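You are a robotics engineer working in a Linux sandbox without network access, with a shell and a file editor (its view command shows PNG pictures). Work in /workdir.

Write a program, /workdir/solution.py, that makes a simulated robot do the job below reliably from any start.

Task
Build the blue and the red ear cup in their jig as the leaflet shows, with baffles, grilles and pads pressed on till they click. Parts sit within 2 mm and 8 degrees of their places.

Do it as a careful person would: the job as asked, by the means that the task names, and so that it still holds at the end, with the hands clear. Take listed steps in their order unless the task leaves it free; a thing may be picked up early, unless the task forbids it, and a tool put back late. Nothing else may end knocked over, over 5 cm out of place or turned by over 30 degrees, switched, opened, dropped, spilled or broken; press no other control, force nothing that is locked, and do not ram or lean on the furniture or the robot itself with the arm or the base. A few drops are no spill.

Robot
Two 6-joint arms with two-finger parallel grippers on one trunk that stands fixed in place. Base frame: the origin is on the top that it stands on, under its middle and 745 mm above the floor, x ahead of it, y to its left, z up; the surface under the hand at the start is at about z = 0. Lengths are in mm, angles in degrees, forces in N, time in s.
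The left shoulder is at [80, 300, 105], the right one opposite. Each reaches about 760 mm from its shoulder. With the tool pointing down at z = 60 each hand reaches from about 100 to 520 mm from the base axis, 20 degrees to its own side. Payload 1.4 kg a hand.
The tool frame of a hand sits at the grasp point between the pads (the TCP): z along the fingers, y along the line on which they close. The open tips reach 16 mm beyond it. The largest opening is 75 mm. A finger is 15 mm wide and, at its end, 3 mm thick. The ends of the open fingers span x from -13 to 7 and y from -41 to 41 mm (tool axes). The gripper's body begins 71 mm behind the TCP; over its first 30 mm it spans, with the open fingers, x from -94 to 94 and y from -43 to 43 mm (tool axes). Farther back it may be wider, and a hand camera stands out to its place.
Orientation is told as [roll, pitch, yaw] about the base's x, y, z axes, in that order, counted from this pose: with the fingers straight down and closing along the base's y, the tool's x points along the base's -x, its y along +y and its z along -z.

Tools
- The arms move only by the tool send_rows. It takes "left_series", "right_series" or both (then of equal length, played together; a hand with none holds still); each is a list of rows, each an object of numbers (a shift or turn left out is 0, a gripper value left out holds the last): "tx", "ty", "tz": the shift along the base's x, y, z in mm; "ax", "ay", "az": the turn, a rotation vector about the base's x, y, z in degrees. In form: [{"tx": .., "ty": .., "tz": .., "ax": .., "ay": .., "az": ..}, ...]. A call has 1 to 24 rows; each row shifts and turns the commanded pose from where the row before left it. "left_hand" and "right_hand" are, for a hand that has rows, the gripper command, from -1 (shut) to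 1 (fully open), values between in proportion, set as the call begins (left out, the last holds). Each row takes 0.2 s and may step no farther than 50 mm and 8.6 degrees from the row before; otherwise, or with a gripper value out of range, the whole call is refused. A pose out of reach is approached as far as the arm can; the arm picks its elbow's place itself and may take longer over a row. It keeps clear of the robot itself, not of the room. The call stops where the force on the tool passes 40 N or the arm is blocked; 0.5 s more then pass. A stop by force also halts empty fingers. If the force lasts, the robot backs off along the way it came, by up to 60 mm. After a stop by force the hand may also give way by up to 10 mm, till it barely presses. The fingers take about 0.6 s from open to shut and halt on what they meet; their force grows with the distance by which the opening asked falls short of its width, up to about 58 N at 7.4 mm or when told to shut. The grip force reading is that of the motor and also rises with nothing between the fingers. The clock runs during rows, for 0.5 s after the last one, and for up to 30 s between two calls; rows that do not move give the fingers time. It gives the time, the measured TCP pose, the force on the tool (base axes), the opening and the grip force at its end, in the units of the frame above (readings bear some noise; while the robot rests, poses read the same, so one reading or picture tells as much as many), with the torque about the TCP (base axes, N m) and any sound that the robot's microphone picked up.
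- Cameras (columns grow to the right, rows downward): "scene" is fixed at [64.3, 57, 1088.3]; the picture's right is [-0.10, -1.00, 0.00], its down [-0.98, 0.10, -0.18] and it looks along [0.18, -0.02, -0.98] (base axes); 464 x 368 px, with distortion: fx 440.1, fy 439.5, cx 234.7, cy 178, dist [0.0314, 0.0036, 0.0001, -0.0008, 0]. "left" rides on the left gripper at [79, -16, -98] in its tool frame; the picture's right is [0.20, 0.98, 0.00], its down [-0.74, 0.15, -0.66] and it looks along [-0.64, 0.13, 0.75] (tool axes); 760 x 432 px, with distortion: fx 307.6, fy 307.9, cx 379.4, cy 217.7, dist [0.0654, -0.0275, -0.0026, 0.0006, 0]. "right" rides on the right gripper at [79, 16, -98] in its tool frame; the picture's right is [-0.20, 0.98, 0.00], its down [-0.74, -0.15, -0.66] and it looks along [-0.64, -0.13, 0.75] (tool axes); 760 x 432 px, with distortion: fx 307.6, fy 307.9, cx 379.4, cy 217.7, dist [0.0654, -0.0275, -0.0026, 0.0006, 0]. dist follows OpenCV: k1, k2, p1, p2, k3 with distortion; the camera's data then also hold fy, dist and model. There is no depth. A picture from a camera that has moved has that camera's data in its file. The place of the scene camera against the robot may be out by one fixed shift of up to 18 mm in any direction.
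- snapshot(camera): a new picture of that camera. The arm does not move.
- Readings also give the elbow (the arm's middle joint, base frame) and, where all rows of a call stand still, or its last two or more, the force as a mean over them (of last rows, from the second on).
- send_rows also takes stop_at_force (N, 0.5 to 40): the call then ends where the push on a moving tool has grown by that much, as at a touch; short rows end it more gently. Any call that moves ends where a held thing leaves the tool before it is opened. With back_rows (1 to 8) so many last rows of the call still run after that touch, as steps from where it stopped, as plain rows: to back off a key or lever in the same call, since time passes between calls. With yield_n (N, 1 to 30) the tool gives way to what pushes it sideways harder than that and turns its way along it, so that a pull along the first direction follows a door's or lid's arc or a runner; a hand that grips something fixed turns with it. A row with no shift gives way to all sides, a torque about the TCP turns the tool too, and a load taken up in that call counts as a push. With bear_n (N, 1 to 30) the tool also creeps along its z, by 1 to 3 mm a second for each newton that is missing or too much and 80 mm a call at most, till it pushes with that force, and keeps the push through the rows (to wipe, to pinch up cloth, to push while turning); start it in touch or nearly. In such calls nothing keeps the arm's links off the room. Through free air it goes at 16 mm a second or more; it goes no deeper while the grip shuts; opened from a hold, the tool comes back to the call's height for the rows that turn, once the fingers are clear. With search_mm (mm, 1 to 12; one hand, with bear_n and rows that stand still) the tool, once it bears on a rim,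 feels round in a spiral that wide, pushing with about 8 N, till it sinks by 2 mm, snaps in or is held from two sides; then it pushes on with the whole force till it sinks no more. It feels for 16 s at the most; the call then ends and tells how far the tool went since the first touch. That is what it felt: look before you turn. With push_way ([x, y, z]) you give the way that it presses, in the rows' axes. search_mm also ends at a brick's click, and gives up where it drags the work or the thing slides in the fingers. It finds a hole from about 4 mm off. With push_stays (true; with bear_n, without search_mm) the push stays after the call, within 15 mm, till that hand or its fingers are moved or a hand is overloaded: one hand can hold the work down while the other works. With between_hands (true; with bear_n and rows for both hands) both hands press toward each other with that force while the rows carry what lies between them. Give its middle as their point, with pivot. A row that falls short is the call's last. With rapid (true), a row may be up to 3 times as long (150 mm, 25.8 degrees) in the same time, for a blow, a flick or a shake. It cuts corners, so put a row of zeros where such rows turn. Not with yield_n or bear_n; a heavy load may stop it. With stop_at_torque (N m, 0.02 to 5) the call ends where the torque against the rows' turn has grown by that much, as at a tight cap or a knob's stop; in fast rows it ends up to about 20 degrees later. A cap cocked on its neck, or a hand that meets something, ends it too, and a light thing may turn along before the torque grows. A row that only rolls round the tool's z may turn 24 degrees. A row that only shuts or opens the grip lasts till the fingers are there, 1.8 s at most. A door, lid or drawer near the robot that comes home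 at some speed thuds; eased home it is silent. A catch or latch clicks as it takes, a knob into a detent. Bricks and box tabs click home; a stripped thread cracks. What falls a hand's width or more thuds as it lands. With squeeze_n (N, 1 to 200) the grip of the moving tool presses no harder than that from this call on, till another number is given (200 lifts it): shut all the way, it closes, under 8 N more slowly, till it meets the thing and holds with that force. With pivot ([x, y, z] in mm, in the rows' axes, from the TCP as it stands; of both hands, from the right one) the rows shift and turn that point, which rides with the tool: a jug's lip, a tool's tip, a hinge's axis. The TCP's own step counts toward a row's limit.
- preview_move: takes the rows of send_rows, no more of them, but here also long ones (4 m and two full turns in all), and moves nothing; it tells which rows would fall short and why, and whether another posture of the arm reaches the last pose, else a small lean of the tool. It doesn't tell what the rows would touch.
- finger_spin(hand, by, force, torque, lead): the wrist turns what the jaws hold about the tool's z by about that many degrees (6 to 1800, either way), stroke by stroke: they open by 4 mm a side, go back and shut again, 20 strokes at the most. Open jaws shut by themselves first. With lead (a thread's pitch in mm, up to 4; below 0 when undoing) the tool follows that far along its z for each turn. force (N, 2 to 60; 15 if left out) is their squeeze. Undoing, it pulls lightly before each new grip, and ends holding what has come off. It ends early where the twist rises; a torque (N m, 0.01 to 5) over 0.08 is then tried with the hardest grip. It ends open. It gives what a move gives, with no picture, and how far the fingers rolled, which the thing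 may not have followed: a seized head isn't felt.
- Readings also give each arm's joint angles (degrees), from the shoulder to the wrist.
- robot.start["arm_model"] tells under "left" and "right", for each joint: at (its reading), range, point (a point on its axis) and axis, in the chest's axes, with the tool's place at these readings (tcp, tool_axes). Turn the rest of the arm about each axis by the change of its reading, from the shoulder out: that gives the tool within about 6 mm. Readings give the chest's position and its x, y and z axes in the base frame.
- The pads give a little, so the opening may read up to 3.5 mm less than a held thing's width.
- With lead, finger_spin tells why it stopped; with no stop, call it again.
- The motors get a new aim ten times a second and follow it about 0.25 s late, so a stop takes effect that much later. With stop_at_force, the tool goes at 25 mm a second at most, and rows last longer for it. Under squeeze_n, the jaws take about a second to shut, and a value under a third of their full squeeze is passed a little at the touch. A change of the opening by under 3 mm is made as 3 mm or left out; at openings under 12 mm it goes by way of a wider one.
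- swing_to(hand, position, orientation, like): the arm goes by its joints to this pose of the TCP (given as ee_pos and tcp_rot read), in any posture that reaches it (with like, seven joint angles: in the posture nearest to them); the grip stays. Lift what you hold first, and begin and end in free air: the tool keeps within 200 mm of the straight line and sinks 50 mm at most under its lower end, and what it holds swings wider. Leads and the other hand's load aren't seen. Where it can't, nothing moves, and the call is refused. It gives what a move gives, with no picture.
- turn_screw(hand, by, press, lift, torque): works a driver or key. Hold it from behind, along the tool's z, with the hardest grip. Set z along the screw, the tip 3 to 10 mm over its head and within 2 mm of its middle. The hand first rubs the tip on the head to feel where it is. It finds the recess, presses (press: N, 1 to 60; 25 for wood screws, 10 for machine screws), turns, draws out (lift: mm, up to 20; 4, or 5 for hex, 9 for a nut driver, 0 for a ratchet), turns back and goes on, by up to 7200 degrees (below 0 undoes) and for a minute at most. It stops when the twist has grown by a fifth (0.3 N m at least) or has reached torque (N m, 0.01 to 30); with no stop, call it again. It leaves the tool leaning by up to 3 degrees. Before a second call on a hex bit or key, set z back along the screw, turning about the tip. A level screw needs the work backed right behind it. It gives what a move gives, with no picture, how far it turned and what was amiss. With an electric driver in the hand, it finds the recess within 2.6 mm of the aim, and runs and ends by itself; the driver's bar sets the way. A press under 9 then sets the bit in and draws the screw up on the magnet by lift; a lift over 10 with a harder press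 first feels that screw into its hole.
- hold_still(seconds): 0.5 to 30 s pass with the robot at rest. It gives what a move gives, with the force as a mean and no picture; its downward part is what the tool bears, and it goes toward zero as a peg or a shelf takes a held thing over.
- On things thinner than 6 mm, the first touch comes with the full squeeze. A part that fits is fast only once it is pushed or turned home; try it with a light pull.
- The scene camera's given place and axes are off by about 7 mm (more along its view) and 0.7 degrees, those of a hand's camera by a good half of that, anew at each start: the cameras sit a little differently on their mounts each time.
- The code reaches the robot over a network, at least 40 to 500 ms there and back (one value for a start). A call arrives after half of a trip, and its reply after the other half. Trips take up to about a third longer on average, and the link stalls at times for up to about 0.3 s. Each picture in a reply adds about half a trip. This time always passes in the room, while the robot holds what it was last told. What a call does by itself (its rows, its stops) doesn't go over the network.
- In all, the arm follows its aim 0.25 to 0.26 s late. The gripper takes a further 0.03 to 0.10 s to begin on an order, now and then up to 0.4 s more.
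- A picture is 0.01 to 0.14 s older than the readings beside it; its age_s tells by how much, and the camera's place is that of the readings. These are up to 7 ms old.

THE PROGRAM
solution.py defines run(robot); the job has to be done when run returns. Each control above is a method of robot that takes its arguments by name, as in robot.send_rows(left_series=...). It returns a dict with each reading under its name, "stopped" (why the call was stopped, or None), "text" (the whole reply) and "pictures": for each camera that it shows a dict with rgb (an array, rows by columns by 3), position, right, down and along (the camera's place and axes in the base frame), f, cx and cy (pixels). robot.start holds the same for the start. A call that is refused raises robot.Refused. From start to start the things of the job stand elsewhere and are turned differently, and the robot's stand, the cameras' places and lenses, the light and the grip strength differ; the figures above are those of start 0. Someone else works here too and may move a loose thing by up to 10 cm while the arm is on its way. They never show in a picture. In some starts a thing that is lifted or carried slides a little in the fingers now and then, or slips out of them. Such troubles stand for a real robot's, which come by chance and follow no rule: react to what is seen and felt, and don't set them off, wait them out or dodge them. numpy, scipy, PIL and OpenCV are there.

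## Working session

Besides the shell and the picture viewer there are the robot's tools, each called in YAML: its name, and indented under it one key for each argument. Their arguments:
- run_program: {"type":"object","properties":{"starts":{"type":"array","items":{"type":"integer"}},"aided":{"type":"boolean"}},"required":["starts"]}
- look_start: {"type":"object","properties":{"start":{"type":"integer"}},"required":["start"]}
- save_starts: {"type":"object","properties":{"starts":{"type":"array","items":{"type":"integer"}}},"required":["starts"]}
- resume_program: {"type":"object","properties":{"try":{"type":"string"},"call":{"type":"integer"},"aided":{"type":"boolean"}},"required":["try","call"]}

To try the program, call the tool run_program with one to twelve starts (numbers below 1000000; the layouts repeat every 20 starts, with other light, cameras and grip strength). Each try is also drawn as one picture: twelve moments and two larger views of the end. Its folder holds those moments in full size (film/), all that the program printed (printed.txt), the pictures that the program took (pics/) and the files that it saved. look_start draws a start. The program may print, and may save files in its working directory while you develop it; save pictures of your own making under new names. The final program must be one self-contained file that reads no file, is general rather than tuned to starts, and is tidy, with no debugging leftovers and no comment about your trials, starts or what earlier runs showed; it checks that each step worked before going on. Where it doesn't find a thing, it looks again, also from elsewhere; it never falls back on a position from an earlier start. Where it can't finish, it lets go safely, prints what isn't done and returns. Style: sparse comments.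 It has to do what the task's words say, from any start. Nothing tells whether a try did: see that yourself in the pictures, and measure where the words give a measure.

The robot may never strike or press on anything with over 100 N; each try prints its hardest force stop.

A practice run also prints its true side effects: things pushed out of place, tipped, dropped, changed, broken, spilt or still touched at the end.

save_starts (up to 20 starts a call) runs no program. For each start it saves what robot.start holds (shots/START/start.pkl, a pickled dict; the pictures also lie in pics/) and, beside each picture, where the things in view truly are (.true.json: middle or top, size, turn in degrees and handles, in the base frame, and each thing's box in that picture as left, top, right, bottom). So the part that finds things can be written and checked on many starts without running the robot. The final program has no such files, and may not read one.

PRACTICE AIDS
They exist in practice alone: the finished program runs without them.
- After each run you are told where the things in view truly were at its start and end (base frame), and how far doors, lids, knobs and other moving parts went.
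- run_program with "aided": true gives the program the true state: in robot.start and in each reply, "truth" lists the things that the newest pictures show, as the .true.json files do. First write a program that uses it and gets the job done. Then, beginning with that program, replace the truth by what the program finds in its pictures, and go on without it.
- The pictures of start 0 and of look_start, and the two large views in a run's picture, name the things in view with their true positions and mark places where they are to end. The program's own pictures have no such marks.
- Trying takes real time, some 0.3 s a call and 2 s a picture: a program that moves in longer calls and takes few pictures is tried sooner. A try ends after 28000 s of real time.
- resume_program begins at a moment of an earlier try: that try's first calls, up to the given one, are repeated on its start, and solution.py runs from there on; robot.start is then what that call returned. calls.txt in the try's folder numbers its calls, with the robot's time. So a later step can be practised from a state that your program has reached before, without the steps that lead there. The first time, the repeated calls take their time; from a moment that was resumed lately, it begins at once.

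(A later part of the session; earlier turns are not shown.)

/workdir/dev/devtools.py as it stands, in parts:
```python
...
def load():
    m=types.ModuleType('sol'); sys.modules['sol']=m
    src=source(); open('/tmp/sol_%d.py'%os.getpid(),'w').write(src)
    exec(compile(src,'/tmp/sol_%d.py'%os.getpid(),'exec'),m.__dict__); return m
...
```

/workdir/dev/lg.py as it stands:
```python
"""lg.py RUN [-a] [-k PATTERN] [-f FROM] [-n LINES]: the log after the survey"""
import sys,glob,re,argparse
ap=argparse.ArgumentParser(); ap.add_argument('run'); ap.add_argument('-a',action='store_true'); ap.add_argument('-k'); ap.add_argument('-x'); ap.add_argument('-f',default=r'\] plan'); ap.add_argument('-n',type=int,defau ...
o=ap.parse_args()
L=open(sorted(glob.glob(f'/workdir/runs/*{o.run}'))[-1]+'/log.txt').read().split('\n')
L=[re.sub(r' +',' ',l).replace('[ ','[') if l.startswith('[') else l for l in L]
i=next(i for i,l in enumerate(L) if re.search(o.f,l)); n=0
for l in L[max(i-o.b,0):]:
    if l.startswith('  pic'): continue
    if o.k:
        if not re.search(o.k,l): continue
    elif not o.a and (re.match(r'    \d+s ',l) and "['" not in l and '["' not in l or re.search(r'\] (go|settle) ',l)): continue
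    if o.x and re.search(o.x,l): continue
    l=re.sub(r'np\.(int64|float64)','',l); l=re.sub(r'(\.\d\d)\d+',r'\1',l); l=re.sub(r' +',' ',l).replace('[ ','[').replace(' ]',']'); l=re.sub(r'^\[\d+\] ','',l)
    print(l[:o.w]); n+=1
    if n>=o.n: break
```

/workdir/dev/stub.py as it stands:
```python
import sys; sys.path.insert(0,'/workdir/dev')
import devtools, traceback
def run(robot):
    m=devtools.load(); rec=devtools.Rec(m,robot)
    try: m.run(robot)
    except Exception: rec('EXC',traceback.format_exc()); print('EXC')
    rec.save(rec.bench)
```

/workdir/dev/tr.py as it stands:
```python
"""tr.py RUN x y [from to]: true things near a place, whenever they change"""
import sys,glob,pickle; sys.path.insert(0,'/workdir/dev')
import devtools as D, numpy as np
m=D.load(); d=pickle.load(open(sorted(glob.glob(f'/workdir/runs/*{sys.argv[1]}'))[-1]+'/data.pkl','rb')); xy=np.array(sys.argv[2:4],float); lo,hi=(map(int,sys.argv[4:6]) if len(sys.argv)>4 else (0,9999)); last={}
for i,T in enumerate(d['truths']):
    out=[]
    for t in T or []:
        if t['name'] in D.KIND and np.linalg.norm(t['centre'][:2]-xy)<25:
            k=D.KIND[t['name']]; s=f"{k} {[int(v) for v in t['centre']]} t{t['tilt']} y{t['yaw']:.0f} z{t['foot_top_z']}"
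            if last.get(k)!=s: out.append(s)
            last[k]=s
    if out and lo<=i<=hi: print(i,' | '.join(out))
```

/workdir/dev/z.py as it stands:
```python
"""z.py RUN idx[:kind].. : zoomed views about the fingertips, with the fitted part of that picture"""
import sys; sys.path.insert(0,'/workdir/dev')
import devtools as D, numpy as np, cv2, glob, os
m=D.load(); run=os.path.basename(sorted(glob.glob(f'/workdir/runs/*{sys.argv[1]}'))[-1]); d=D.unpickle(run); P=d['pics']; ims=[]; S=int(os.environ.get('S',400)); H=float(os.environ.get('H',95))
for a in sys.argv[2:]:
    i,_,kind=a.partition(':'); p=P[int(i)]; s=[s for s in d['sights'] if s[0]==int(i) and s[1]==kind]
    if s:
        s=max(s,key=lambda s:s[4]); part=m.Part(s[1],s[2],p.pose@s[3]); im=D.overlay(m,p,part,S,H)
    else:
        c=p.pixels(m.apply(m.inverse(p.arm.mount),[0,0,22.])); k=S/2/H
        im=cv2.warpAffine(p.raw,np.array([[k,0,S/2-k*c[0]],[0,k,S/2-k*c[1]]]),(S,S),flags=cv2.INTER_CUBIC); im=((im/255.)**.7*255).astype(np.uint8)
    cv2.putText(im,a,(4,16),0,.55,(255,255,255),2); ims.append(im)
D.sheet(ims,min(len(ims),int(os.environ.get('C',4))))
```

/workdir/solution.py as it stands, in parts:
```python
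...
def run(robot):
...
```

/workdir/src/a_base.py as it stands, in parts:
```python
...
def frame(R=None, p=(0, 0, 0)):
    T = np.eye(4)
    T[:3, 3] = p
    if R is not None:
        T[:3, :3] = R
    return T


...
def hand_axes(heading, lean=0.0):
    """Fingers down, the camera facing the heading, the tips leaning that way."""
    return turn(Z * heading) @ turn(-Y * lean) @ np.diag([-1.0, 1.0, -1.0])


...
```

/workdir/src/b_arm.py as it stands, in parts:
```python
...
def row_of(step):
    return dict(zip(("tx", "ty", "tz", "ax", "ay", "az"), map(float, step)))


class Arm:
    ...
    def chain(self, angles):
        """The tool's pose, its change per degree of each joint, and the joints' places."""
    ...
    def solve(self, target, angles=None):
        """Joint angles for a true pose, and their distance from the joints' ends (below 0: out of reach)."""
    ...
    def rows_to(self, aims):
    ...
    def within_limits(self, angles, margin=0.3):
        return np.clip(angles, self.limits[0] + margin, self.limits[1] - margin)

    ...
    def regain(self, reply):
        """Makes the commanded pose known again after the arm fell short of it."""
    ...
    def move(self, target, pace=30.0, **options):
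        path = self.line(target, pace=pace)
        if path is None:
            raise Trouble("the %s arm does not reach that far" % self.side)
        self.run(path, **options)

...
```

run_program:
  starts: [22]

```text
start 22: the program ran to its end; ended at 465 s after 289 calls; force stops 0; side effects: none; picture: runs/022_start22/film.png
truly, at the start (base frame, mm): cup shell middle [400.0, 428.0, 12.0], turned 16.0 degrees; lamp lens middle [465.0, -130.0, 5.0], turned 83.0 degrees; round lamp board middle [229.0, 399.0, 7.0], turned -12.0 degrees; speaker driver middle [437.0, 37.0, 6.0], turned -153.0 degrees; cup shell middle [171.0, -287.0, 12.0], turned -80.0 degrees; lamp lens middle [475.0, -212.0, 5.0], turned -151.0 degrees; round lamp board middle [468.0, -451.0, 7.0], turned -99.0 degrees; speaker driver middle [322.0, -133.0, 14.0], turned -149.0 degrees; baffle ring middle [399.0, 310.0, 18.0], turned -90.0 degrees; speaker grille middle [397.0, 181.0, 10.0], turned -92.0 degrees; ear pad middle [211.0, -23.0, 8.0], turned 59.0 degrees; baffle ring middle [399.0, -380.0, 18.0], turned -90.0 degrees; speaker grille middle [317.0, -385.0, 16.0], turned -90.0 degrees; ear pad middle [291.0, -229.0, 14.0], turned 126.0 degrees; small pad carton middle [657.0, 445.0, 50.0], turned -92.0 degrees; leaflet middle [611.0, -54.0, 133.0], turned -92.0 degrees
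truly, at the end (base frame, mm): cup shell middle [400.0, 428.0, 12.0], turned 16.0 degrees; lamp lens middle [465.0, -130.0, 5.0], turned 83.0 degrees; round lamp board middle [229.0, 399.0, 7.0], turned -12.0 degrees; speaker driver middle [437.0, 37.0, 6.0], turned -153.0 degrees; cup shell middle [171.0, -287.0, 12.0], turned -80.0 degrees; lamp lens middle [475.0, -212.0, 5.0], turned -151.0 degrees; round lamp board middle [468.0, -451.0, 7.0], turned -99.0 degrees; speaker driver middle [322.0, -133.0, 14.0], turned -149.0 degrees; baffle ring middle [399.0, 310.0, 18.0], turned -90.0 degrees; speaker grille middle [397.0, 181.0, 10.0], turned -92.0 degrees; ear pad middle [211.0, -23.0, 8.0], turned 59.0 degrees; baffle ring middle [399.0, -380.0, 18.0], turned -90.0 degrees; speaker grille middle [317.0, -385.0, 16.0], turned -90.0 degrees; ear pad middle [291.0, -229.0, 14.0], turned 126.0 degrees; leaflet middle [611.0, -54.0, 133.0], turned -92.0 degrees; small driver carton middle [657.0, -505.0, 50.0], turned -95.0 degrees
start [0.09 0.23 0.22 0.11 0.05 0.12] +- [0.04 0.3  0.1  0.1  0.03 0.1 ]
resync [0.11 0.02 0.21 0.   0.05 0.07] +- [0.02 0.19 0.02 0.08 0.04 0.04]
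taps [ 0.15  0.13 -0.26  0.22  0.01  0.23] +- [0.01 0.21 0.02 0.08 0.03 0.06]
resync [0.07 0.08 0.26 0.01 0.03 0.07] +- [0.12 0.03 0.07 0.18 0.1  0.06]
dips [-0.02  0.69 -1.23  0.95  0.03 -0.01] +- [0.03 0.18 0.06 0.12 0.01 0.01]
wiggles [ 0.19  0.3  -0.48  0.38  0.09  0.29] +- [0.03 0.05 0.2  0.09 0.04 0.01]
sweeps [ 0.08  0.03  0.27 -0.14 -0.04  0.15] +- [0.05 0.2  0.03 0.14 0.05 0.03]
looks [ 0.03  0.12  0.14  0.08  0.08 -0.01] +- [0.02 0.21 0.   0.06 0.06 0.09]
other [ 0.17 -0.03  0.1  -0.03  0.11  0.06] +- [0.02 0.12 0.05 0.03 0.   0.04]
preview [ 0.07 -0.    0.18  0.11  0.02  0.14] +- [0.02 0.06 0.08 0.08 0.18 0.06]
```

```bash
cd /workdir; python3 - <<'E'
import sys,glob,pickle; sys.path.insert(0,'/workdir/dev')
import devtools as D, numpy as np
np.set_printoptions(precision=3,suppress=True,linewidth=200)
m=D.load(); st=pickle.load(open('shots/2/start.pkl','rb'))
class R: start=st
arm=m.Arm(R,'left'); home=arm.solve(m.frame(m.hand_axes(-40,4),(300,60,80)))[0]; J=arm.chain(home)[1]; base=np.array([.08,.04,.23,0,.04,.07])
for tag,v in dict(taps=[0.15,0.13,-0.26,0.22,0.01,0.23],dips=[-0.02,0.69,-1.23,0.95,0.03,-0.01],wig=[0.19,0.3,-0.48,0.38,0.09,0.29]).items(): print(tag,J@(v-base))
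arm.angles=home; arm.aim=home+[0,-1.3,0,0,0,0]
def send(aims,*a,**k):
    for r in arm.rows_to(arm.within_limits(np.array(aims))): print(np.array(list(r.values())))
    arm.aim=aims[-1]
arm.send=send; arm.dip(8); arm.angles=home+[0,1.4,0,0,0,0]; arm.run([home],rest=1)
E
```

```text
taps [ 0.526 -1.394  1.517 -0.156 -0.1    0.087]
dips [ 2.289 -1.377  2.525  0.095  0.103  0.019]
wig [ 0.697 -1.635  1.5   -0.026 -0.075  0.113]
[ -0.439   0.517 -12.121   1.513   1.565   0.019]
[-0.125  0.123 -1.822  0.229  0.233 -0.   ]
[-0.132  0.13  -1.82   0.229  0.233  0.   ]
[-0.14   0.138 -1.819  0.229  0.233 -0.   ]
[-0.147  0.145 -1.818  0.229  0.233  0.   ]
[0. 0. 0. 0. 0. 0.]
[ 1.205 -1.185 19.867 -2.498 -2.539  0.   ]
[0. 0. 0. 0. 0. 0.]
```

```bash
cd /workdir; cat > solution.py <<'E'
import sys; sys.path.insert(0,'/workdir/dev')
import devtools, numpy as np
def run(robot):
    m=devtools.load(); np.set_printoptions(precision=2,suppress=True,linewidth=200)
    arm=m.Arm(robot,'left'); rng=np.random.default_rng(0)
    arm.move(m.frame(m.hand_axes(-40,4),(300,60,80)),rest=2); home=arm.angles.copy(); J=arm.chain(home)[1]
    def probe(tag):
        out=[]
        for s in (1,-1):
            arm.send([home+s*(-1)**(k//2)*np.ptp(m.FRICTION,axis=0)*(1.5-k/20) for k in range(22)]+[home]*2); out.append(arm.angles-home)
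        print(tag,J@(np.mean(out,0)-[.08,.04,.23,0,.04,.07]))
    def resync(): arm.regain(robot.hold_still(seconds=.5)); arm.send([home])
    def rows(tag,seq,n):
        resync()
        for i in range(n): robot.send_rows(left_series=[m.row_of(s) for s in seq])
        probe(tag)
    rows('x .14 x20, -2.8',[[.14,0,0,0,0,0]]*20+[[-2.8,0,0,0,0,0]],10)
    rows('x .104 x20',[[.104,0,0,0,0,0]]*20+[[-2.08,0,0,0,0,0]],10)
    rows('x 1.04 z 2.06 x10',[[1.04,0,2.06,0,0,0]]*10+[[-10.4,0,-20.6,0,0,0]],10)
    rows('az .14 x20',[[0,0,0,0,0,.14]]*20+[[0,0,0,0,0,-2.8]],6)
    rows('z-2 ay .2 x10',[[0,0,-2,0,.2,0]]*10+[[0,0,20,0,-2,0]],10)
    resync()
    for i in range(20):
        robot.send_rows(left_series=[m.row_of([0,0,-20,0,0,0])]); robot.send_rows(left_series=[m.row_of([0,0,20,0,0,0])])
    probe('z calls')
    resync()
    for i in range(20):
        robot.send_rows(left_series=[m.row_of([0,0,-20,0,3,0])]); robot.send_rows(left_series=[m.row_of([0,0,20,0,-3,0])])
    probe('z ay calls')
E
```

```text
(no output)
```

run_program:
  starts: [22]

```text
start 22: the program ran to its end; ended at 380 s after 176 calls; force stops 0; side effects: none; picture: runs/023_start22/film.png
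truly, at the start (base frame, mm): cup shell middle [400.0, 428.0, 12.0], turned 16.0 degrees; lamp lens middle [465.0, -130.0, 5.0], turned 83.0 degrees; round lamp board middle [229.0, 399.0, 7.0], turned -12.0 degrees; speaker driver middle [437.0, 37.0, 6.0], turned -153.0 degrees; cup shell middle [171.0, -287.0, 12.0], turned -80.0 degrees; lamp lens middle [475.0, -212.0, 5.0], turned -151.0 degrees; round lamp board middle [468.0, -451.0, 7.0], turned -99.0 degrees; speaker driver middle [322.0, -133.0, 14.0], turned -149.0 degrees; baffle ring middle [399.0, 310.0, 18.0], turned -90.0 degrees; speaker grille middle [397.0, 181.0, 10.0], turned -92.0 degrees; ear pad middle [211.0, -23.0, 8.0], turned 59.0 degrees; baffle ring middle [399.0, -380.0, 18.0], turned -90.0 degrees; speaker grille middle [317.0, -385.0, 16.0], turned -90.0 degrees; ear pad middle [291.0, -229.0, 14.0], turned 126.0 degrees; small pad carton middle [657.0, 445.0, 50.0], turned -92.0 degrees; leaflet middle [611.0, -54.0, 133.0], turned -92.0 degrees
truly, at the end (base frame, mm): cup shell middle [400.0, 428.0, 12.0], turned 16.0 degrees; lamp lens middle [465.0, -130.0, 5.0], turned 83.0 degrees; round lamp board middle [229.0, 399.0, 7.0], turned -12.0 degrees; speaker driver middle [437.0, 37.0, 6.0], turned -153.0 degrees; cup shell middle [171.0, -287.0, 12.0], turned -80.0 degrees; lamp lens middle [475.0, -212.0, 5.0], turned -151.0 degrees; round lamp board middle [468.0, -451.0, 7.0], turned -99.0 degrees; speaker driver middle [322.0, -133.0, 14.0], turned -149.0 degrees; baffle ring middle [399.0, 310.0, 18.0], turned -90.0 degrees; speaker grille middle [397.0, 181.0, 10.0], turned -92.0 degrees; ear pad middle [211.0, -23.0, 8.0], turned 59.0 degrees; baffle ring middle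 [399.0, -380.0, 18.0], turned -90.0 degrees; speaker grille middle [317.0, -385.0, 16.0], turned -90.0 degrees; ear pad middle [291.0, -229.0, 14.0], turned 126.0 degrees; leaflet middle [611.0, -54.0, 133.0], turned -92.0 degrees; small driver carton middle [657.0, -505.0, 50.0], turned -95.0 degrees
x .14 x20, -2.8 [-6.79 -0.6  -0.14 -0.02 -0.15  0.11]
x .104 x20 [-0.18  0.16  1.19 -0.04 -0.13  0.03]
x 1.04 z 2.06 x10 [-4.04  0.68  3.69  0.08  0.17  0.12]
az .14 x20 [-0.13  1.06 -0.02  0.04  0.14  0.01]
z-2 ay .2 x10 [ 0.38 -0.48  0.14 -0.08 -0.15 -0.02]
z calls [ 0.42  0.51 -0.22  0.18  0.    0.03]
z ay calls [-0.42  0.41 -0.47  0.11 -0.02 -0.1 ]
```

```bash
cd /workdir; cp dev/stub.py solution.py; python3 dev/lg.py 020_start22 -f 'plan lens red' -n 40 -w 150 -x 'shell|anchor'; python3 - <<'E'
import sys,glob,pickle; sys.path.insert(0,'/workdir/dev')
import devtools as D, numpy as np
np.set_printoptions(precision=1,suppress=True,linewidth=200)
m=D.load(); d=pickle.load(open('runs/020_start22/data.pkl','rb')); print(d['bench'].arms[1].limits)
for s in d['sends']:
    if s[0]=='right' and 505<s[6]<515: print(s[6],s[3],s[1]-s[3],s[4])
E
python3 dev/z.py 020_start22 81 82 83 84 85 86 87 88
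```

```text
plan lens red [476. -212. 6.] 5.3 ('right', (0), 22)
 sight lens pic 74 agr 0.75 at [475.9 -210.4 6.3] tilt 1.9 moved [-0.3 2. 0.4] TRUE [475.0, -212.0, 5.0] t0 y-151.0
 sight lens pic 75 agr 0.62 at [476.3 -210.9 6.6] tilt 1.7 moved [0.4 -0.4 0.4] TRUE [475.0, -212.0, 5.0] t0 y-151.0
miss [-0.4 1.6 0.2 -1.6 -0.5 -1.4]
gripped lens 18 16.0
 sight lens pic 76 agr 0.62 at [475.2 -207.1 28.1] tilt 3.0 moved [0.3 0.2 0.] TRUE [475.0, -209.0, 27.0] t0 y-156.0
 sight lens pic 76 agr 0.74 at [476.1 -207.3 27.3] tilt 2.5 moved [1. -0. -0.8] TRUE [475.0, -209.0, 27.0] t0 y-156.0
slid [-0.6 0.1 1.2 -0.2 1.9 0.1]
 sight lens pic 77 agr 0.61 at [299. -84. 65.5] tilt 0.9 moved [0.1 0. -0.] TRUE [297.0, -84.0, 66.0] t3 y-114.0
 sight lens pic 77 agr 0.59 at [299. -83.8 65.7] tilt 3.8 moved [0.3 0.5 0.2] TRUE [297.0, -84.0, 66.0] t3 y-114.0
 sight lens pic 78 agr 0.54 at [295.7 -85. 20.6] tilt 0.6 moved [0. -0.2 -0.1] TRUE [293.0, -86.0, 22.0] t1 y-114.0
 sight lens pic 78 agr 0.61 at [296.3 -85.6 21.4] tilt 2.0 moved [0.7 -0.7 0.7] TRUE [293.0, -86.0, 22.0] t1 y-114.0
aim [-2.56 0.89 -0.] 6.68 0.6
 sight lens pic 79 agr 0.65 at [297.2 -84.8 17.5] tilt 2.5 moved [-0. -0.1 -0.1] TRUE [295.0, -86.0, 19.0] t1 y-115.0
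 sight lens pic 79 agr 0.56 at [297.6 -85.3 18.4] tilt 3.6 moved [0.6 -0.5 0.9] TRUE [295.0, -86.0, 19.0] t1 y-115.0
aim [-0.24 1.61 -0.] 3.61 2.5
 sight lens pic 80 agr 0.64 at [296.9 -84.9 19.4] tilt 3.5 moved [-0. -0.1 -0.1] TRUE [294.0, -86.0, 21.0] t2 y-115.0
 sight lens pic 80 agr 0.48 at [297.1 -84.9 20.3] tilt 3.6 moved [0.3 0.1 0.8] TRUE [294.0, -86.0, 21.0] t2 y-115.0
aim [-0.84 0.93 -0.] 5.55 3.5
 sight lens pic 81 agr 0.66 at [296.9 -84.5 19.2] tilt 3.9 moved [-0. -0.1 -0.1] TRUE [295.0, -85.0, 21.0] t3 y-115.0
 sight lens pic 81 agr 0.45 at [297.1 -84.6 20.] tilt 4.0 moved [0.3 0.1 0.7] TRUE [295.0, -85.0, 21.0] t3 y-115.0
aim [-0.79 1.36 -0.] 5.3 3.9
dipped 0 [-0.55 0.49 0.99] [-3.9 -5. 2.4]
dipped 0 [-0.62 0.56 0.93] [-4. -5.6 3.]
 sight lens pic 82 agr 0.58 at [296. -85.7 14.6] tilt 5.0 moved [-0.1 -0.2 -0.1] TRUE [294.0, -86.0, 17.0] t3 y-115.0
 sight lens pic 82 agr 0.66 at [295.9 -85.7 15.2] tilt 6.0 moved [0.1 0.2 0.5] TRUE [294.0, -86.0, 17.0] t3 y-115.0
rests lens [-0.94 0.77 0.71] 5.0 -2.08 0.38
 sight lens pic 83 agr 0.52 at [296.6 -85.4 21.8] tilt 5.0 moved [-0. -0.2 -0.1] TRUE [294.0, -86.0, 23.0] t3 y-115.0
 sight lens pic 83 agr 0.30 at [296.9 -85.3 22.6] tilt 4.3 moved [0.4 0.1 0.7] TRUE [294.0, -86.0, 23.0] t3 y-115.0
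aim [-1.66 -0.18 0.] 7.94 5.0
 sight lens pic 84 agr 0.57 at [296.2 -85.1 18.9] tilt 5.7 moved [0. -0.1 -0.] TRUE [294.0, -86.0, 20.0] t4 y-115.0
 sight lens pic 84 agr 0.48 at [296.4 -85.1 19.6] tilt 4.8 moved [0.3 0.1 0.7] TRUE [294.0, -86.0, 20.0] t4 y-115.0
aim [-1.37 0.61 0.] 4.98 5.7
 sight lens pic 85 agr 0.54 at [297. -84.5 19.7] tilt 6.5 moved [0. -0.1 -0.1] TRUE [295.0, -85.0, 21.0] t5 y-115.0
 sight lens pic 85 agr 0.39 at [297. -84.2 20.4] tilt 5.6 moved [0.2 0.4 0.7] TRUE [295.0, -85.0, 21.0] t5 y-115.0
aim [-0.71 1.05 0.] 5.79 6.5
 sight lens pic 86 agr 0.58 at [295.7 -84.7 19.3] tilt 7.2 moved [-0. -0.1 -0.1] TRUE [293.0, -85.0, 21.0] t6 y-115.0
 sight lens pic 86 agr 0.41 at [295.8 -84.4 20.] tilt 6.6 moved [0.2 0.4 0.7] TRUE [293.0, -85.0, 21.0] t6 y-115.0
aim [-1.83 0.88 0.] 5.42 7.2
dipped 0 [-2.34 4.37 1.66] [-3.1 -4.9 0.8]
[[-148.  -88.    2.  -88.    2. -118.]
 [ 173.  118.  175.   88.  178.  118.]]
505.4 [ 48.6   2.9 122.4  32.9 100.3   3.1] [-0.4 -0.2 -0.1  0.1 -0.3 -0.1] [-0.3 -0.9 -0.5]
506.5 [ 48.9   2.9 122.4  33.2 100.6   3.2] [-0.6 -0.2 -0.1 -0.2 -0.3 -0.1] [-1.3 -3.4 -2.1]
507.5 [ 48.9   2.9 122.4  32.9 100.8   3.3] [-0.3 -0.2 -0.1  0.3 -0.2 -0.1] [ 0.6 -1.5 -0.6]
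509.2 [ 49.3   4.  122.2  33.  101.1   3.3] [-0.4  0.8  0.1 -0.1 -0.3 -0. ] [-3.1 -4.9  0.8]
510.7 [ 49.4   4.4 121.8  33.2 101.3   3.3] [-0.1  1.1  0.4 -0.2 -0.2  0. ] [ 0.3  0.5 -0.9]
514.5 [ 49.5   4.6 121.6  33.2 101.4   3.3] [-0.1  1.4  0.  -0.  -0.1 -0. ] [-3.2 -4.   2.1]
```

View /tmp/v.png

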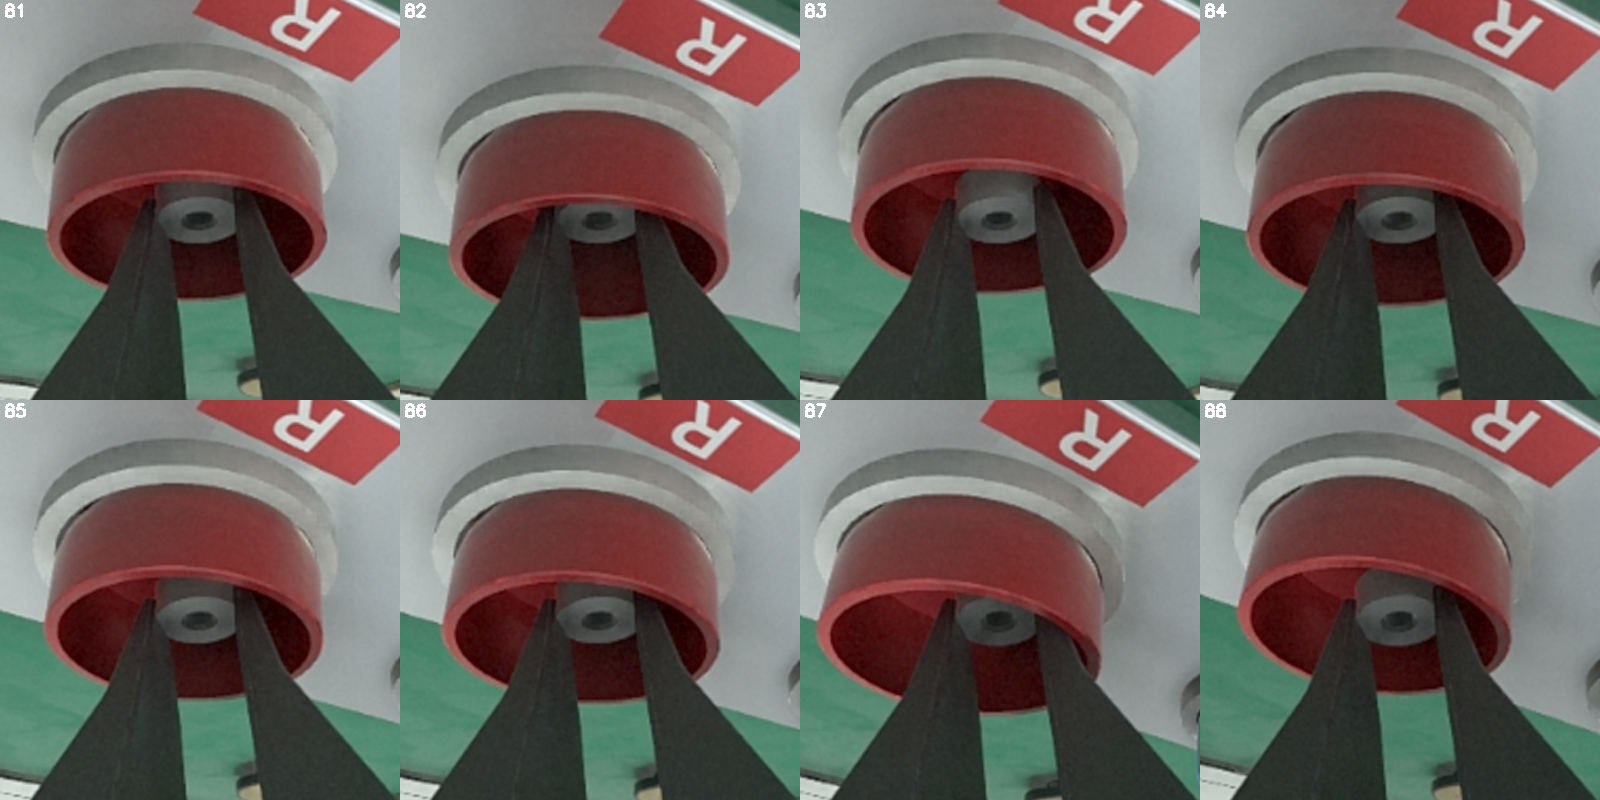

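```bash
cd /workdir; python3 dev/lg.py 020_start21 -f 'plan grille red' -n 48 -w 130 -x 'anchor|shell'; python3 dev/tr.py 020_start21 296 -33 | grep -E 'lens|board|driver' | tail -8;  python3 dev/tr.py 020_start21 296 -137 | grep -E 'lens|board|driver' | tail -8
```

```text
plan grille red [317. -438. 12.] 1.6 ('right', (330), 4)
 sight grille pic 192 agr 0.71 at [319.4 -437.1 12.4] tilt 0.4 moved [2.9 0.7 0.2] TRUE [317.0, -435.0, 16.0] t0 y-90.0
 sight grille pic 193 agr 0.76 at [319.5 -436.9 13.4] tilt 2.3 moved [0.3 0.1 1.] TRUE [317.0, -435.0, 16.0] t0 y-90.0
miss [0. -0. -0. 0.6 0.2 0.1]
gripped grille 45 43.5
 sight grille pic 194 agr 0.66 at [320.7 -438.2 36.9] tilt 2.4 moved [0.3 -0.4 0.5] TRUE [318.0, -436.0, 39.0] t0 y-90.0
 sight grille pic 194 agr 0.96 at [319.3 -437.4 38.8] tilt 1.5 moved [-1.1 0.3 2.3] TRUE [318.0, -436.0, 39.0] t0 y-90.0
slid [0.8 -0.3 -2.4 0.3 0.9 -0.]
 sight grille pic 195 agr 1.00 at [295.4 -134.8 66.9] tilt 0.4 moved [-0. 0. 0.] TRUE [294.0, -136.0, 68.0] t1 y-24.0
 sight grille pic 195 agr 1.00 at [295.4 -134.9 67.] tilt 0.4 moved [-0.1 -0. 0.1] TRUE [294.0, -136.0, 68.0] t1 y-24.0
 sight grille pic 196 agr 0.95 at [297. -136.7 49.7] tilt 0.2 moved [-0. -0. 0.] TRUE [296.0, -138.0, 51.0] t1 y-24.0
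 sight grille pic 196 agr 0.95 at [296.9 -136.7 49.9] tilt 0.1 moved [-0.2 -0.1 0.2] TRUE [296.0, -138.0, 51.0] t1 y-24.0
aim [-0.81 -1.56 -0.] 8.98 0.2
 sight grille pic 197 agr 0.70 at [297.3 -135.4 48.] tilt 0.2 moved [-0.1 -0. 0.] TRUE [296.0, -137.0, 49.0] t1 y-26.0
 sight grille pic 197 agr 0.66 at [298. -134.4 47.3] tilt 1.6 moved [0.6 0.8 -0.7] TRUE [296.0, -137.0, 49.0] t1 y-26.0
aim [-0.11 0.03 0.] 7.22 0.2
dipped 0 [0.24 0.03 3.82] [-2.8 -1.6 1.7]
dipped 0 [0.32 0. 3.94] [-3.2 -0.9 3.3]
dipped 1.0 [0.24 -0.08 3.6] [-3.4 -1.1 4.7]
dipped 2.5 [0.3 -0.12 3.52] [-2.5 -0.4 4.3]
 sight grille pic 198 agr 0.47 at [296.6 -135.9 43.9] tilt 1.5 moved [-0.1 -0. 0.1] TRUE [296.0, -138.0, 45.0] t3 y-26.0
 sight grille pic 198 agr 0.43 at [299.4 -135.3 43.1] tilt 6.2 moved [2.3 0.5 -0.7] TRUE [296.0, -138.0, 45.0] t3 y-26.0
 sight grille pic 198 agr 0.28 at [295. -136. 42.9] tilt 7.0 moved [-1.2 0.1 -0.5] TRUE [296.0, -138.0, 45.0] t3 y-26.0
 sight grille pic 198 agr 0.67 at [299.5 -135.1 44.1] tilt 10.6 moved [2.1 0.3 0.1] TRUE [296.0, -138.0, 45.0] t3 y-26.0
 sight grille pic 198 agr 0.27 at [293.3 -136.5 41.4] tilt 21.7 moved [-2.2 0.2 -1.4] TRUE [296.0, -138.0, 45.0] t3 y-26.0
 sight grille pic 198 agr 0.37 at [298.2 -135.8 43.6] tilt 27.6 moved [-0.3 -1.1 -0.4] TRUE [296.0, -138.0, 45.0] t3 y-26.0
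slid [-2.1 -0.9 -0.3 0.1 8.9 -0.]
rests grille [2.31 0.38 3.46] 10.6 0.18 7.52
 sight grille pic 199 agr 0.70 at [300. -136.1 50.7] tilt 10.5 moved [0. 0. 0.] TRUE [296.0, -139.0, 51.0] t3 y-26.0
 sight grille pic 199 agr 0.70 at [300.5 -135.9 50.2] tilt 9.6 moved [0.5 0.3 -0.5] TRUE [296.0, -139.0, 51.0] t3 y-26.0
aim [1.47 -1.52 0.] 10.06 10.5
 sight grille pic 200 agr 0.74 at [297.8 -135.2 48.6] tilt 10.5 moved [0. 0. 0.] TRUE [294.0, -138.0, 49.0] t3 y-26.0
 sight grille pic 200 agr 0.75 at [298.2 -135. 48.1] tilt 9.8 moved [0.5 0.2 -0.5] TRUE [294.0, -138.0, 49.0] t3 y-26.0
aim [-0.34 -0.23 0.] 7.87 10.5
 sight grille pic 201 agr 0.73 at [298.2 -135.4 48.7] tilt 10.2 moved [0.1 0. 0.] TRUE [294.0, -138.0, 49.0] t3 y-26.0
 sight grille pic 201 agr 0.72 at [298.7 -135.2 48.2] tilt 9.3 moved [0.6 0.2 -0.5] TRUE [294.0, -138.0, 49.0] t3 y-26.0
aim [0. -0.45 0.] 8.05 10.2
 sight grille pic 202 agr 0.72 at [298.2 -135.2 48.9] tilt 10.2 moved [0.1 -0. 0.] TRUE [294.0, -138.0, 50.0] t3 y-26.0
 sight grille pic 202 agr 0.72 at [298.7 -135. 48.3] tilt 9.2 moved [0.6 0.2 -0.6] TRUE [294.0, -138.0, 50.0] t3 y-26.0
aim [0.01 -0.3 0.] 8.23 10.2
dipped 0 [0.47 -0.66 4.27] [-3.1 -2.5 3.1]
dipped 0 [0.41 -0.87 4.12] [-6.1 -2.1 4.]
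dipped 1.0 [0.51 -1.04 4.02] [-3.8 -1.5 3.8]
dipped 2.5 [0.57 -0.93 3.92] [-1.4 -0.7 5.5]
 sight grille pic 203 agr 0.52 at [297.2 -136.6 44.2] tilt 12.7 moved [-0.7 -0.4 -0.1] TRUE [294.0, -139.0, 45.0] t4 y-25.0
 sight grille pic 203 agr 0.62 at [296.7 -136.6 45.6] tilt 6.9 moved [-0.8 -0.1 1.2] TRUE [294.0, -139.0, 45.0] t4 y-25.0
rests grille [-0.18 -1.15 3.58] 12.7 0.76 4.72
 sight grille pic 204 agr 0.50 at [298. -136.1 50.3] tilt 12.7 moved [-0.7 -0.3 -0.1] TRUE [295.0, -138.0, 51.0] t4 y-25.0
181 lens [296, -34, 15] t15 y150 z[7.0, 24.0] | board [296, -31, 22] t15 y-86 z[11.0, 33.0] | driver [296, -32, 37] t2 y70 z[30.0, 44.0] | grille [295, -32, 44] t3 y-129 z[39.0, 50.0]
182 lens [296, -34, 15] t13 y151 z[7.0, 23.0] | board [296, -32, 23] t13 y-85 z[12.0, 33.0] | driver [296, -33, 37] t1 y71 z[31.0, 43.0] | grille [295, -33, 46] t5 y-128 z[40.0, 52.0]
183 shell [296, -33, 20] t0 y-45 z[8.0, 32.0] | lens [296, -34, 15] t13 y152 z[7.0, 23.0] | board [296, -31, 22] t13 y-84 z[12.0, 33.0] | driver [295, -32, 37] t2 y74 z[30.0, 44.0] | baffle [296, -33, 33] t0 y-143 z[29.0, 37.0] | grille [295, -32, 48] t6 y-128 z[41.0, 55.0]
184 shell [296, -32, 20] t1 y-43 z[8.0, 33.0] | lens [297, -33, 14] t1 y151 z[8.0, 19.0] | board [297, -33, 22] t1 y-86 z[14.0, 29.0] | driver [296, -32, 36] t1 y78 z[30.0, 43.0] | baffle [296, -32, 33] t1 y-141 z[29.0, 38.0] | grille [295, -32, 43] t5 y-129 z[37.0, 50.0]
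185 shell [296, -32, 20] t0 y-44 z[8.0, 32.0] | lens [297, -33, 14] t0 y151 z[8.0, 19.0] | board [297, -33, 21] t0 y-86 z[14.0, 28.0] | driver [296, -33, 36] t0 y78 z[30.0, 42.0] | baffle [296, -32, 33] t0 y-141 z[29.0, 37.0] | grille [295, -31, 45] t5 y-128 z[39.0, 51.0]
189 shell [296, -33, 20] t0 y-44 z[8.0, 32.0] | lens [296, -33, 14] t0 y149 z[8.0, 19.0] | board [296, -33, 21] t0 y-88 z[14.0, 29.0] | driver [296, -33, 36] t0 y74 z[30.0, 42.0] | baffle [296, -33, 33] t0 y-141 z[29.0, 37.0] | grille [296, -33, 44] t6 y-131 z[37.0, 51.0]
190 board [296, -33, 21] t0 y-88 z[14.0, 28.0] | baffle [296, -33, 33] t0 y-142 z[29.0, 37.0] | grille [296, -33, 42] t0 y-130 z[38.0, 46.0]
221 lens [296, -32, 14] t0 y149 z[8.0, 19.0] | pad [296, -33, 46] t0 y63 z[37.0, 54.0]
196 driver [295, -137, 36] t0 y101 z[30.0, 42.0] | grille [296, -138, 51] t1 y-24 z[46.0, 55.0]
198 board [295, -137, 21] t0 y-91 z[14.0, 29.0] | driver [296, -137, 36] t0 y101 z[30.0, 42.0] | grille [296, -138, 45] t3 y-26 z[40.0, 50.0]
199 lens [296, -137, 14] t0 y-112 z[8.0, 19.0] | board [295, -137, 21] t0 y-91 z[14.0, 28.0] | baffle [296, -137, 33] t0 y-24 z[29.0, 37.0] | grille [296, -139, 51] t3 y-26 z[46.0, 57.0]
203 shell [296, -138, 20] t0 y179 z[8.0, 32.0] | board [295, -137, 21] t0 y-91 z[14.0, 29.0] | baffle [296, -138, 33] t0 y-24 z[29.0, 37.0] | grille [294, -139, 45] t4 y-25 z[40.0, 51.0]
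204 board [295, -137, 21] t0 y-91 z[14.0, 28.0] | grille [295, -138, 51] t4 y-25 z[46.0, 57.0]
209 lens [296, -138, 14] t0 y-112 z[8.0, 19.0] | board [296, -137, 21] t0 y-92 z[14.0, 28.0] | grille [293, -138, 44] t8 y-25 z[36.0, 52.0]
210 shell [297, -137, 20] t0 y-180 z[8.0, 32.0] | lens [297, -137, 14] t0 y-111 z[8.0, 19.0] | board [297, -137, 21] t0 y-92 z[14.0, 28.0] | driver [297, -136, 36] t0 y97 z[30.0, 42.0] | baffle [297, -137, 33] t0 y-22 z[29.0, 37.0] | grille [297, -137, 41] t0 y-33 z[37.0, 45.0]
230 shell [296, -137, 20] t0 y-180 z[8.0, 32.0] | lens [296, -137, 14] t0 y-110 z[8.0, 19.0] | board [295, -138, 21] t0 y-91 z[14.0, 28.0] | driver [296, -137, 36] t0 y97 z[30.0, 42.0] | baffle [296, -137, 33] t0 y-22 z[29.0, 37.0] | grille [296, -137, 41] t0 y-33 z[37.0, 45.0] | pad [296, -138, 47] t1 y-77 z[38.0, 56.0]
```

```bash
cd /workdir; python3 dev/tr.py 020_start21 296 -33 | grep -E 'lens' | head -8; grep -n "sight lens" runs/020_start21/log.txt | sed -n 1,14p | cut -c1-150; H=75 python3 dev/z.py 020_start21 195:grille 197:grille 198 198:grille 200 200:grille 209 210:grille
```

```text
64 lens [291, -34, 56] t5 y148 z[50.0, 62.0]
65 lens [298, -33, 22] t3 y147 z[16.0, 28.0]
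66 lens [298, -35, 20] t3 y149 z[14.0, 26.0]
67 lens [297, -34, 14] t4 y149 z[8.0, 20.0]
68 lens [297, -34, 14] t0 y149 z[8.0, 19.0]
85 shell [296, -33, 20] t0 y-43 z[8.0, 32.0] | lens [297, -33, 14] t0 y150 z[8.0, 19.0] | board [297, -34, 23] t1 y-87 z[15.0, 31.0]
86 lens [296, -33, 14] t0 y150 z[8.0, 19.0] | board [296, -33, 30] t2 y-87 z[22.0, 38.0]
90 shell [297, -32, 20] t0 y-43 z[8.0, 32.0] | lens [297, -32, 14] t0 y149 z[8.0, 19.0] | board [297, -31, 22] t3 y-90 z[13.0, 30.0]
666:  sight lens pic 61 agr 0.85 at [507.9 290.3   6. ] tilt 3.0 moved [ 0.7 -2.1  0.2] TRUE [507.0, 291.0, 5.0] t0 y-159.0
670:  sight lens pic 62 agr 0.83 at [508.3 290.4   6.2] tilt 3.7 moved [0.5 0.  0.3] TRUE [507.0, 291.0, 5.0] t0 y-159.0
684:  sight lens pic 63 agr 0.81 at [506.8 290.3  22.6] tilt 3.4 moved [ 0.1  0.2 -0. ] TRUE [506.0, 291.0, 22.0] t0 y-159.0
685:  sight lens pic 63 agr 0.82 at [507.5 290.4  22.2] tilt 4.5 moved [ 0.9  0.3 -0.5] TRUE [506.0, 291.0, 22.0] t0 y-159.0
691:  sight lens pic 64 agr 0.73 at [290.  -32.3  56.4] tilt 1.2 moved [ 0.  -0.  -0.1] TRUE [291.0, -34.0, 56.0] t5 y148.0
692:  sight lens pic 64 agr 0.68 at [290.4 -32.7  55.9] tilt 1.5 moved [ 0.4 -0.4 -0.6] TRUE [291.0, -34.0, 56.0] t5 y148.0
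701:  sight lens pic 65 agr 0.68 at [297.4 -31.2  23. ] tilt 0.1 moved [-0.1 -0.1 -0. ] TRUE [298.0, -33.0, 22.0] t3 y147.0
702:  sight lens pic 65 agr 0.66 at [297.7 -31.4  22.9] tilt 2.1 moved [ 0.3 -0.5 -0.1] TRUE [298.0, -33.0, 22.0] t3 y147.0
717:  sight lens pic 66 agr 0.63 at [296.9 -33.2  21.2] tilt 0.4 moved [-0.1 -0.1 -0. ] TRUE [298.0, -35.0, 20.0] t3 y149.0
718:  sight lens pic 66 agr 0.63 at [297.3 -33.6  20.9] tilt 2.3 moved [ 0.5 -0.7 -0.3] TRUE [298.0, -35.0, 20.0] t3 y149.0
727:  sight lens pic 67 agr 0.46 at [296.1 -31.7  15.1] tilt 0.9 moved [0.  0.1 0. ] TRUE [297.0, -34.0, 14.0] t4 y149.0
728:  sight lens pic 67 agr 0.32 at [295.9 -32.1  15.2] tilt 0.9 moved [-0.1 -0.3  0.2] TRUE [297.0, -34.0, 14.0] t4 y149.0
729:  sight lens pic 67 agr 0.36 at [296.7 -32.5  15.9] tilt 11.8 moved [ 0.4 -0.6  1.1] TRUE [297.0, -34.0, 14.0] t4 y149.0
730:  sight lens pic 67 agr 0.34 at [296.3 -32.   16. ] tilt 11.4 moved [ 0.3 -0.5  0.6] TRUE [297.0, -34.0, 14.0] t4 y149.0
```

View /tmp/v.png

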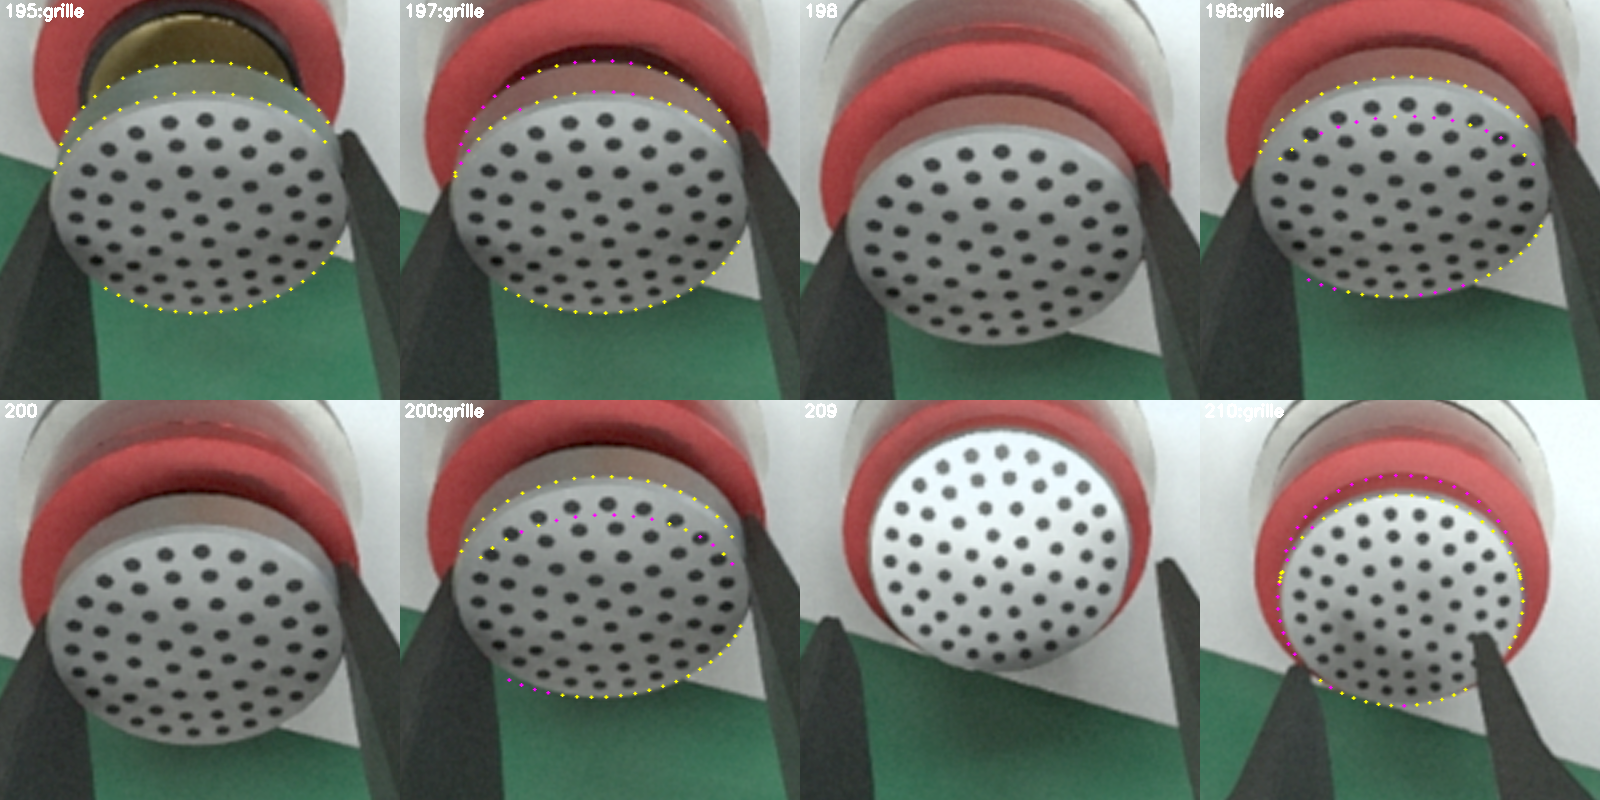

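```bash
cd /workdir; python3 dev/tr.py 020_start21 296 -33 69 150 | grep -E 'lens|board' | cut -c1-140| awk 'NR%2==1' | head -40;  python3 dev/lg.py 020_start21 -f 'plan board blue' -n 50 -w 130 -k 'sight board|aim|dipped|rests|slid|miss' | awk '!/sight/ || $4!=last {print} {last=$4}'
```

```text
82 board [293, -35, 63] t1 y-91 z[55.0, 70.0]
84 board [297, -34, 31] t1 y-87 z[23.0, 38.0]
86 lens [296, -33, 14] t0 y150 z[8.0, 19.0] | board [296, -33, 30] t2 y-87 z[22.0, 38.0]
88 board [298, -33, 28] t2 y-91 z[20.0, 36.0]
90 shell [297, -32, 20] t0 y-43 z[8.0, 32.0] | lens [297, -32, 14] t0 y149 z[8.0, 19.0] | board [297, -31, 22] t3 y-90 z[13.0, 30.0]
92 board [300, -33, 27] t4 y-89 z[19.0, 36.0]
94 board [298, -31, 27] t5 y-90 z[18.0, 36.0]
96 board [298, -31, 28] t6 y-89 z[20.0, 37.0]
98 board [298, -32, 30] t8 y-91 z[20.0, 39.0]
100 shell [297, -32, 20] t0 y-44 z[8.0, 32.0] | lens [297, -31, 14] t5 y147 z[8.0, 21.0] | board [296, -30, 23] t11 y-90 z[12.0, 34.0]
102 board [296, -29, 27] t12 y-91 z[16.0, 38.0]
104 shell [297, -32, 20] t0 y-45 z[8.0, 32.0] | board [296, -29, 26] t12 y-90 z[15.0, 37.0]
106 board [294, -29, 28] t13 y-90 z[16.0, 39.0]
108 board [296, -31, 27] t14 y-90 z[15.0, 39.0]
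110 lens [297, -32, 14] t0 y147 z[8.0, 19.0] | board [296, -30, 23] t14 y-90 z[11.0, 35.0]
116 board [298, -31, 62] t1 y-91 z[55.0, 70.0]
118 board [296, -32, 28] t1 y-87 z[20.0, 35.0]
120 lens [296, -32, 14] t0 y149 z[8.0, 19.0] | board [296, -31, 21] t0 y-87 z[14.0, 28.0]
138 board [296, -31, 21] t0 y-87 z[14.0, 28.0] | baffle [294, -25, 41] t1 y-145 z[36.0, 45.0]
143 shell [297, -33, 20] t0 y-45 z[8.0, 32.0] | lens [297, -35, 15] t17 y150 z[7.0, 24.0] | board [297, -32, 22] t17 y-87 z[11.0, 34.0] | ba
 sight board pic 79 agr 0.78 at [325.5 165.4 13.7] tilt 0.9 moved [0.1 -0.9 -0.] TRUE [325.0, 165.0, 13.0] t0 y-112.0
 sight board pic 80 agr 0.66 at [325.3 164.5 13.7] tilt 0.9 moved [-0.2 -0.9 -0.] TRUE [325.0, 165.0, 13.0] t0 y-112.0
miss [-0. -0.1 0.7 -0.2 0.1 0.7]
 sight board pic 81 agr 0.73 at [325.1 164.8 38.1] tilt 1.1 moved [0.3 0.1 -0.1] TRUE [325.0, 164.0, 38.0] t0 y-113.0
 sight board pic 82 agr 0.58 at [292.5 -32.9 63.] tilt 0.3 moved [0.3 0.2 -0.] TRUE [293.0, -35.0, 63.0] t1 y-91.0
 sight board pic 83 agr 0.50 at [297.6 -30.1 32.7] tilt 0.3 moved [0.2 0.1 0.1] TRUE [298.0, -32.0, 33.0] t1 y-90.0
aim [0.19 2.97 0.] 11.11 0.3
 sight board pic 84 agr 0.52 at [296.8 -32.6 30.8] tilt 0.2 moved [0.2 0.1 0.1] TRUE [297.0, -34.0, 31.0] t1 y-87.0
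aim [-0.45 0.15 -0.] 9.18 0.2
dipped 0 [-0.81 -0.31 6.11] [-1.2 1.4 1.6]
dipped 0 [-1.01 0.47 2.9] [-1. 2.2 1.]
dipped 1.0 [-0.69 0.06 1.58] [0.7 -0.1 2.6]
 sight board pic 85 agr 0.34 at [297.1 -32.6 23.] tilt 0.8 moved [0.2 0.2 0.] TRUE [297.0, -34.0, 23.0] t1 y-87.0
slid [1.5 -0.2 -0. 0.8 10.7 0.2]
rests board [-1.19 -1.17 1.34] 11.2 1.32 2.65
 sight board pic 86 agr 0.58 at [296.1 -32. 29.7] tilt 11.4 moved [-0. 0.3 -0.] TRUE [296.0, -33.0, 30.0] t2 y-87.0
aim [-2.39 0.6 -0.] 8.26 11.4
 sight board pic 87 agr 0.50 at [297.7 -32.1 29.] tilt 8.9 moved [-0. 0.4 -0.] TRUE [297.0, -33.0, 29.0] t2 y-90.0
aim [-0.38 0.48 -0.] 7.51 8.9
 sight board pic 88 agr 0.53 at [298.5 -31.6 28.3] tilt 8.5 moved [-0. 0.5 -0.] TRUE [298.0, -33.0, 28.0] t2 y-91.0
aim [0.5 0.86 -0.] 6.75 8.5
 sight board pic 89 agr 0.53 at [298.4 -34. 27.8] tilt 7.7 moved [-0. 0.1 -0.] TRUE [298.0, -35.0, 28.0] t3 y-89.0
aim [0.55 -1.64 -0.] 6.24 7.7
dipped 0 [0.26 -0.1 6.96] [-0.7 2.3 1.7]
dipped 0 [-0.73 1.11 4.32] [-1.4 2.1 1.]
dipped 1.0 [-0.94 1.59 0.03] [-3.1 4.2 0.1]
 sight board pic 90 agr 0.46 at [296. -31.4 21.6] tilt 7.9 moved [-0. -0. -0.1] TRUE [297.0, -31.0, 22.0] t3 y-90.0
```

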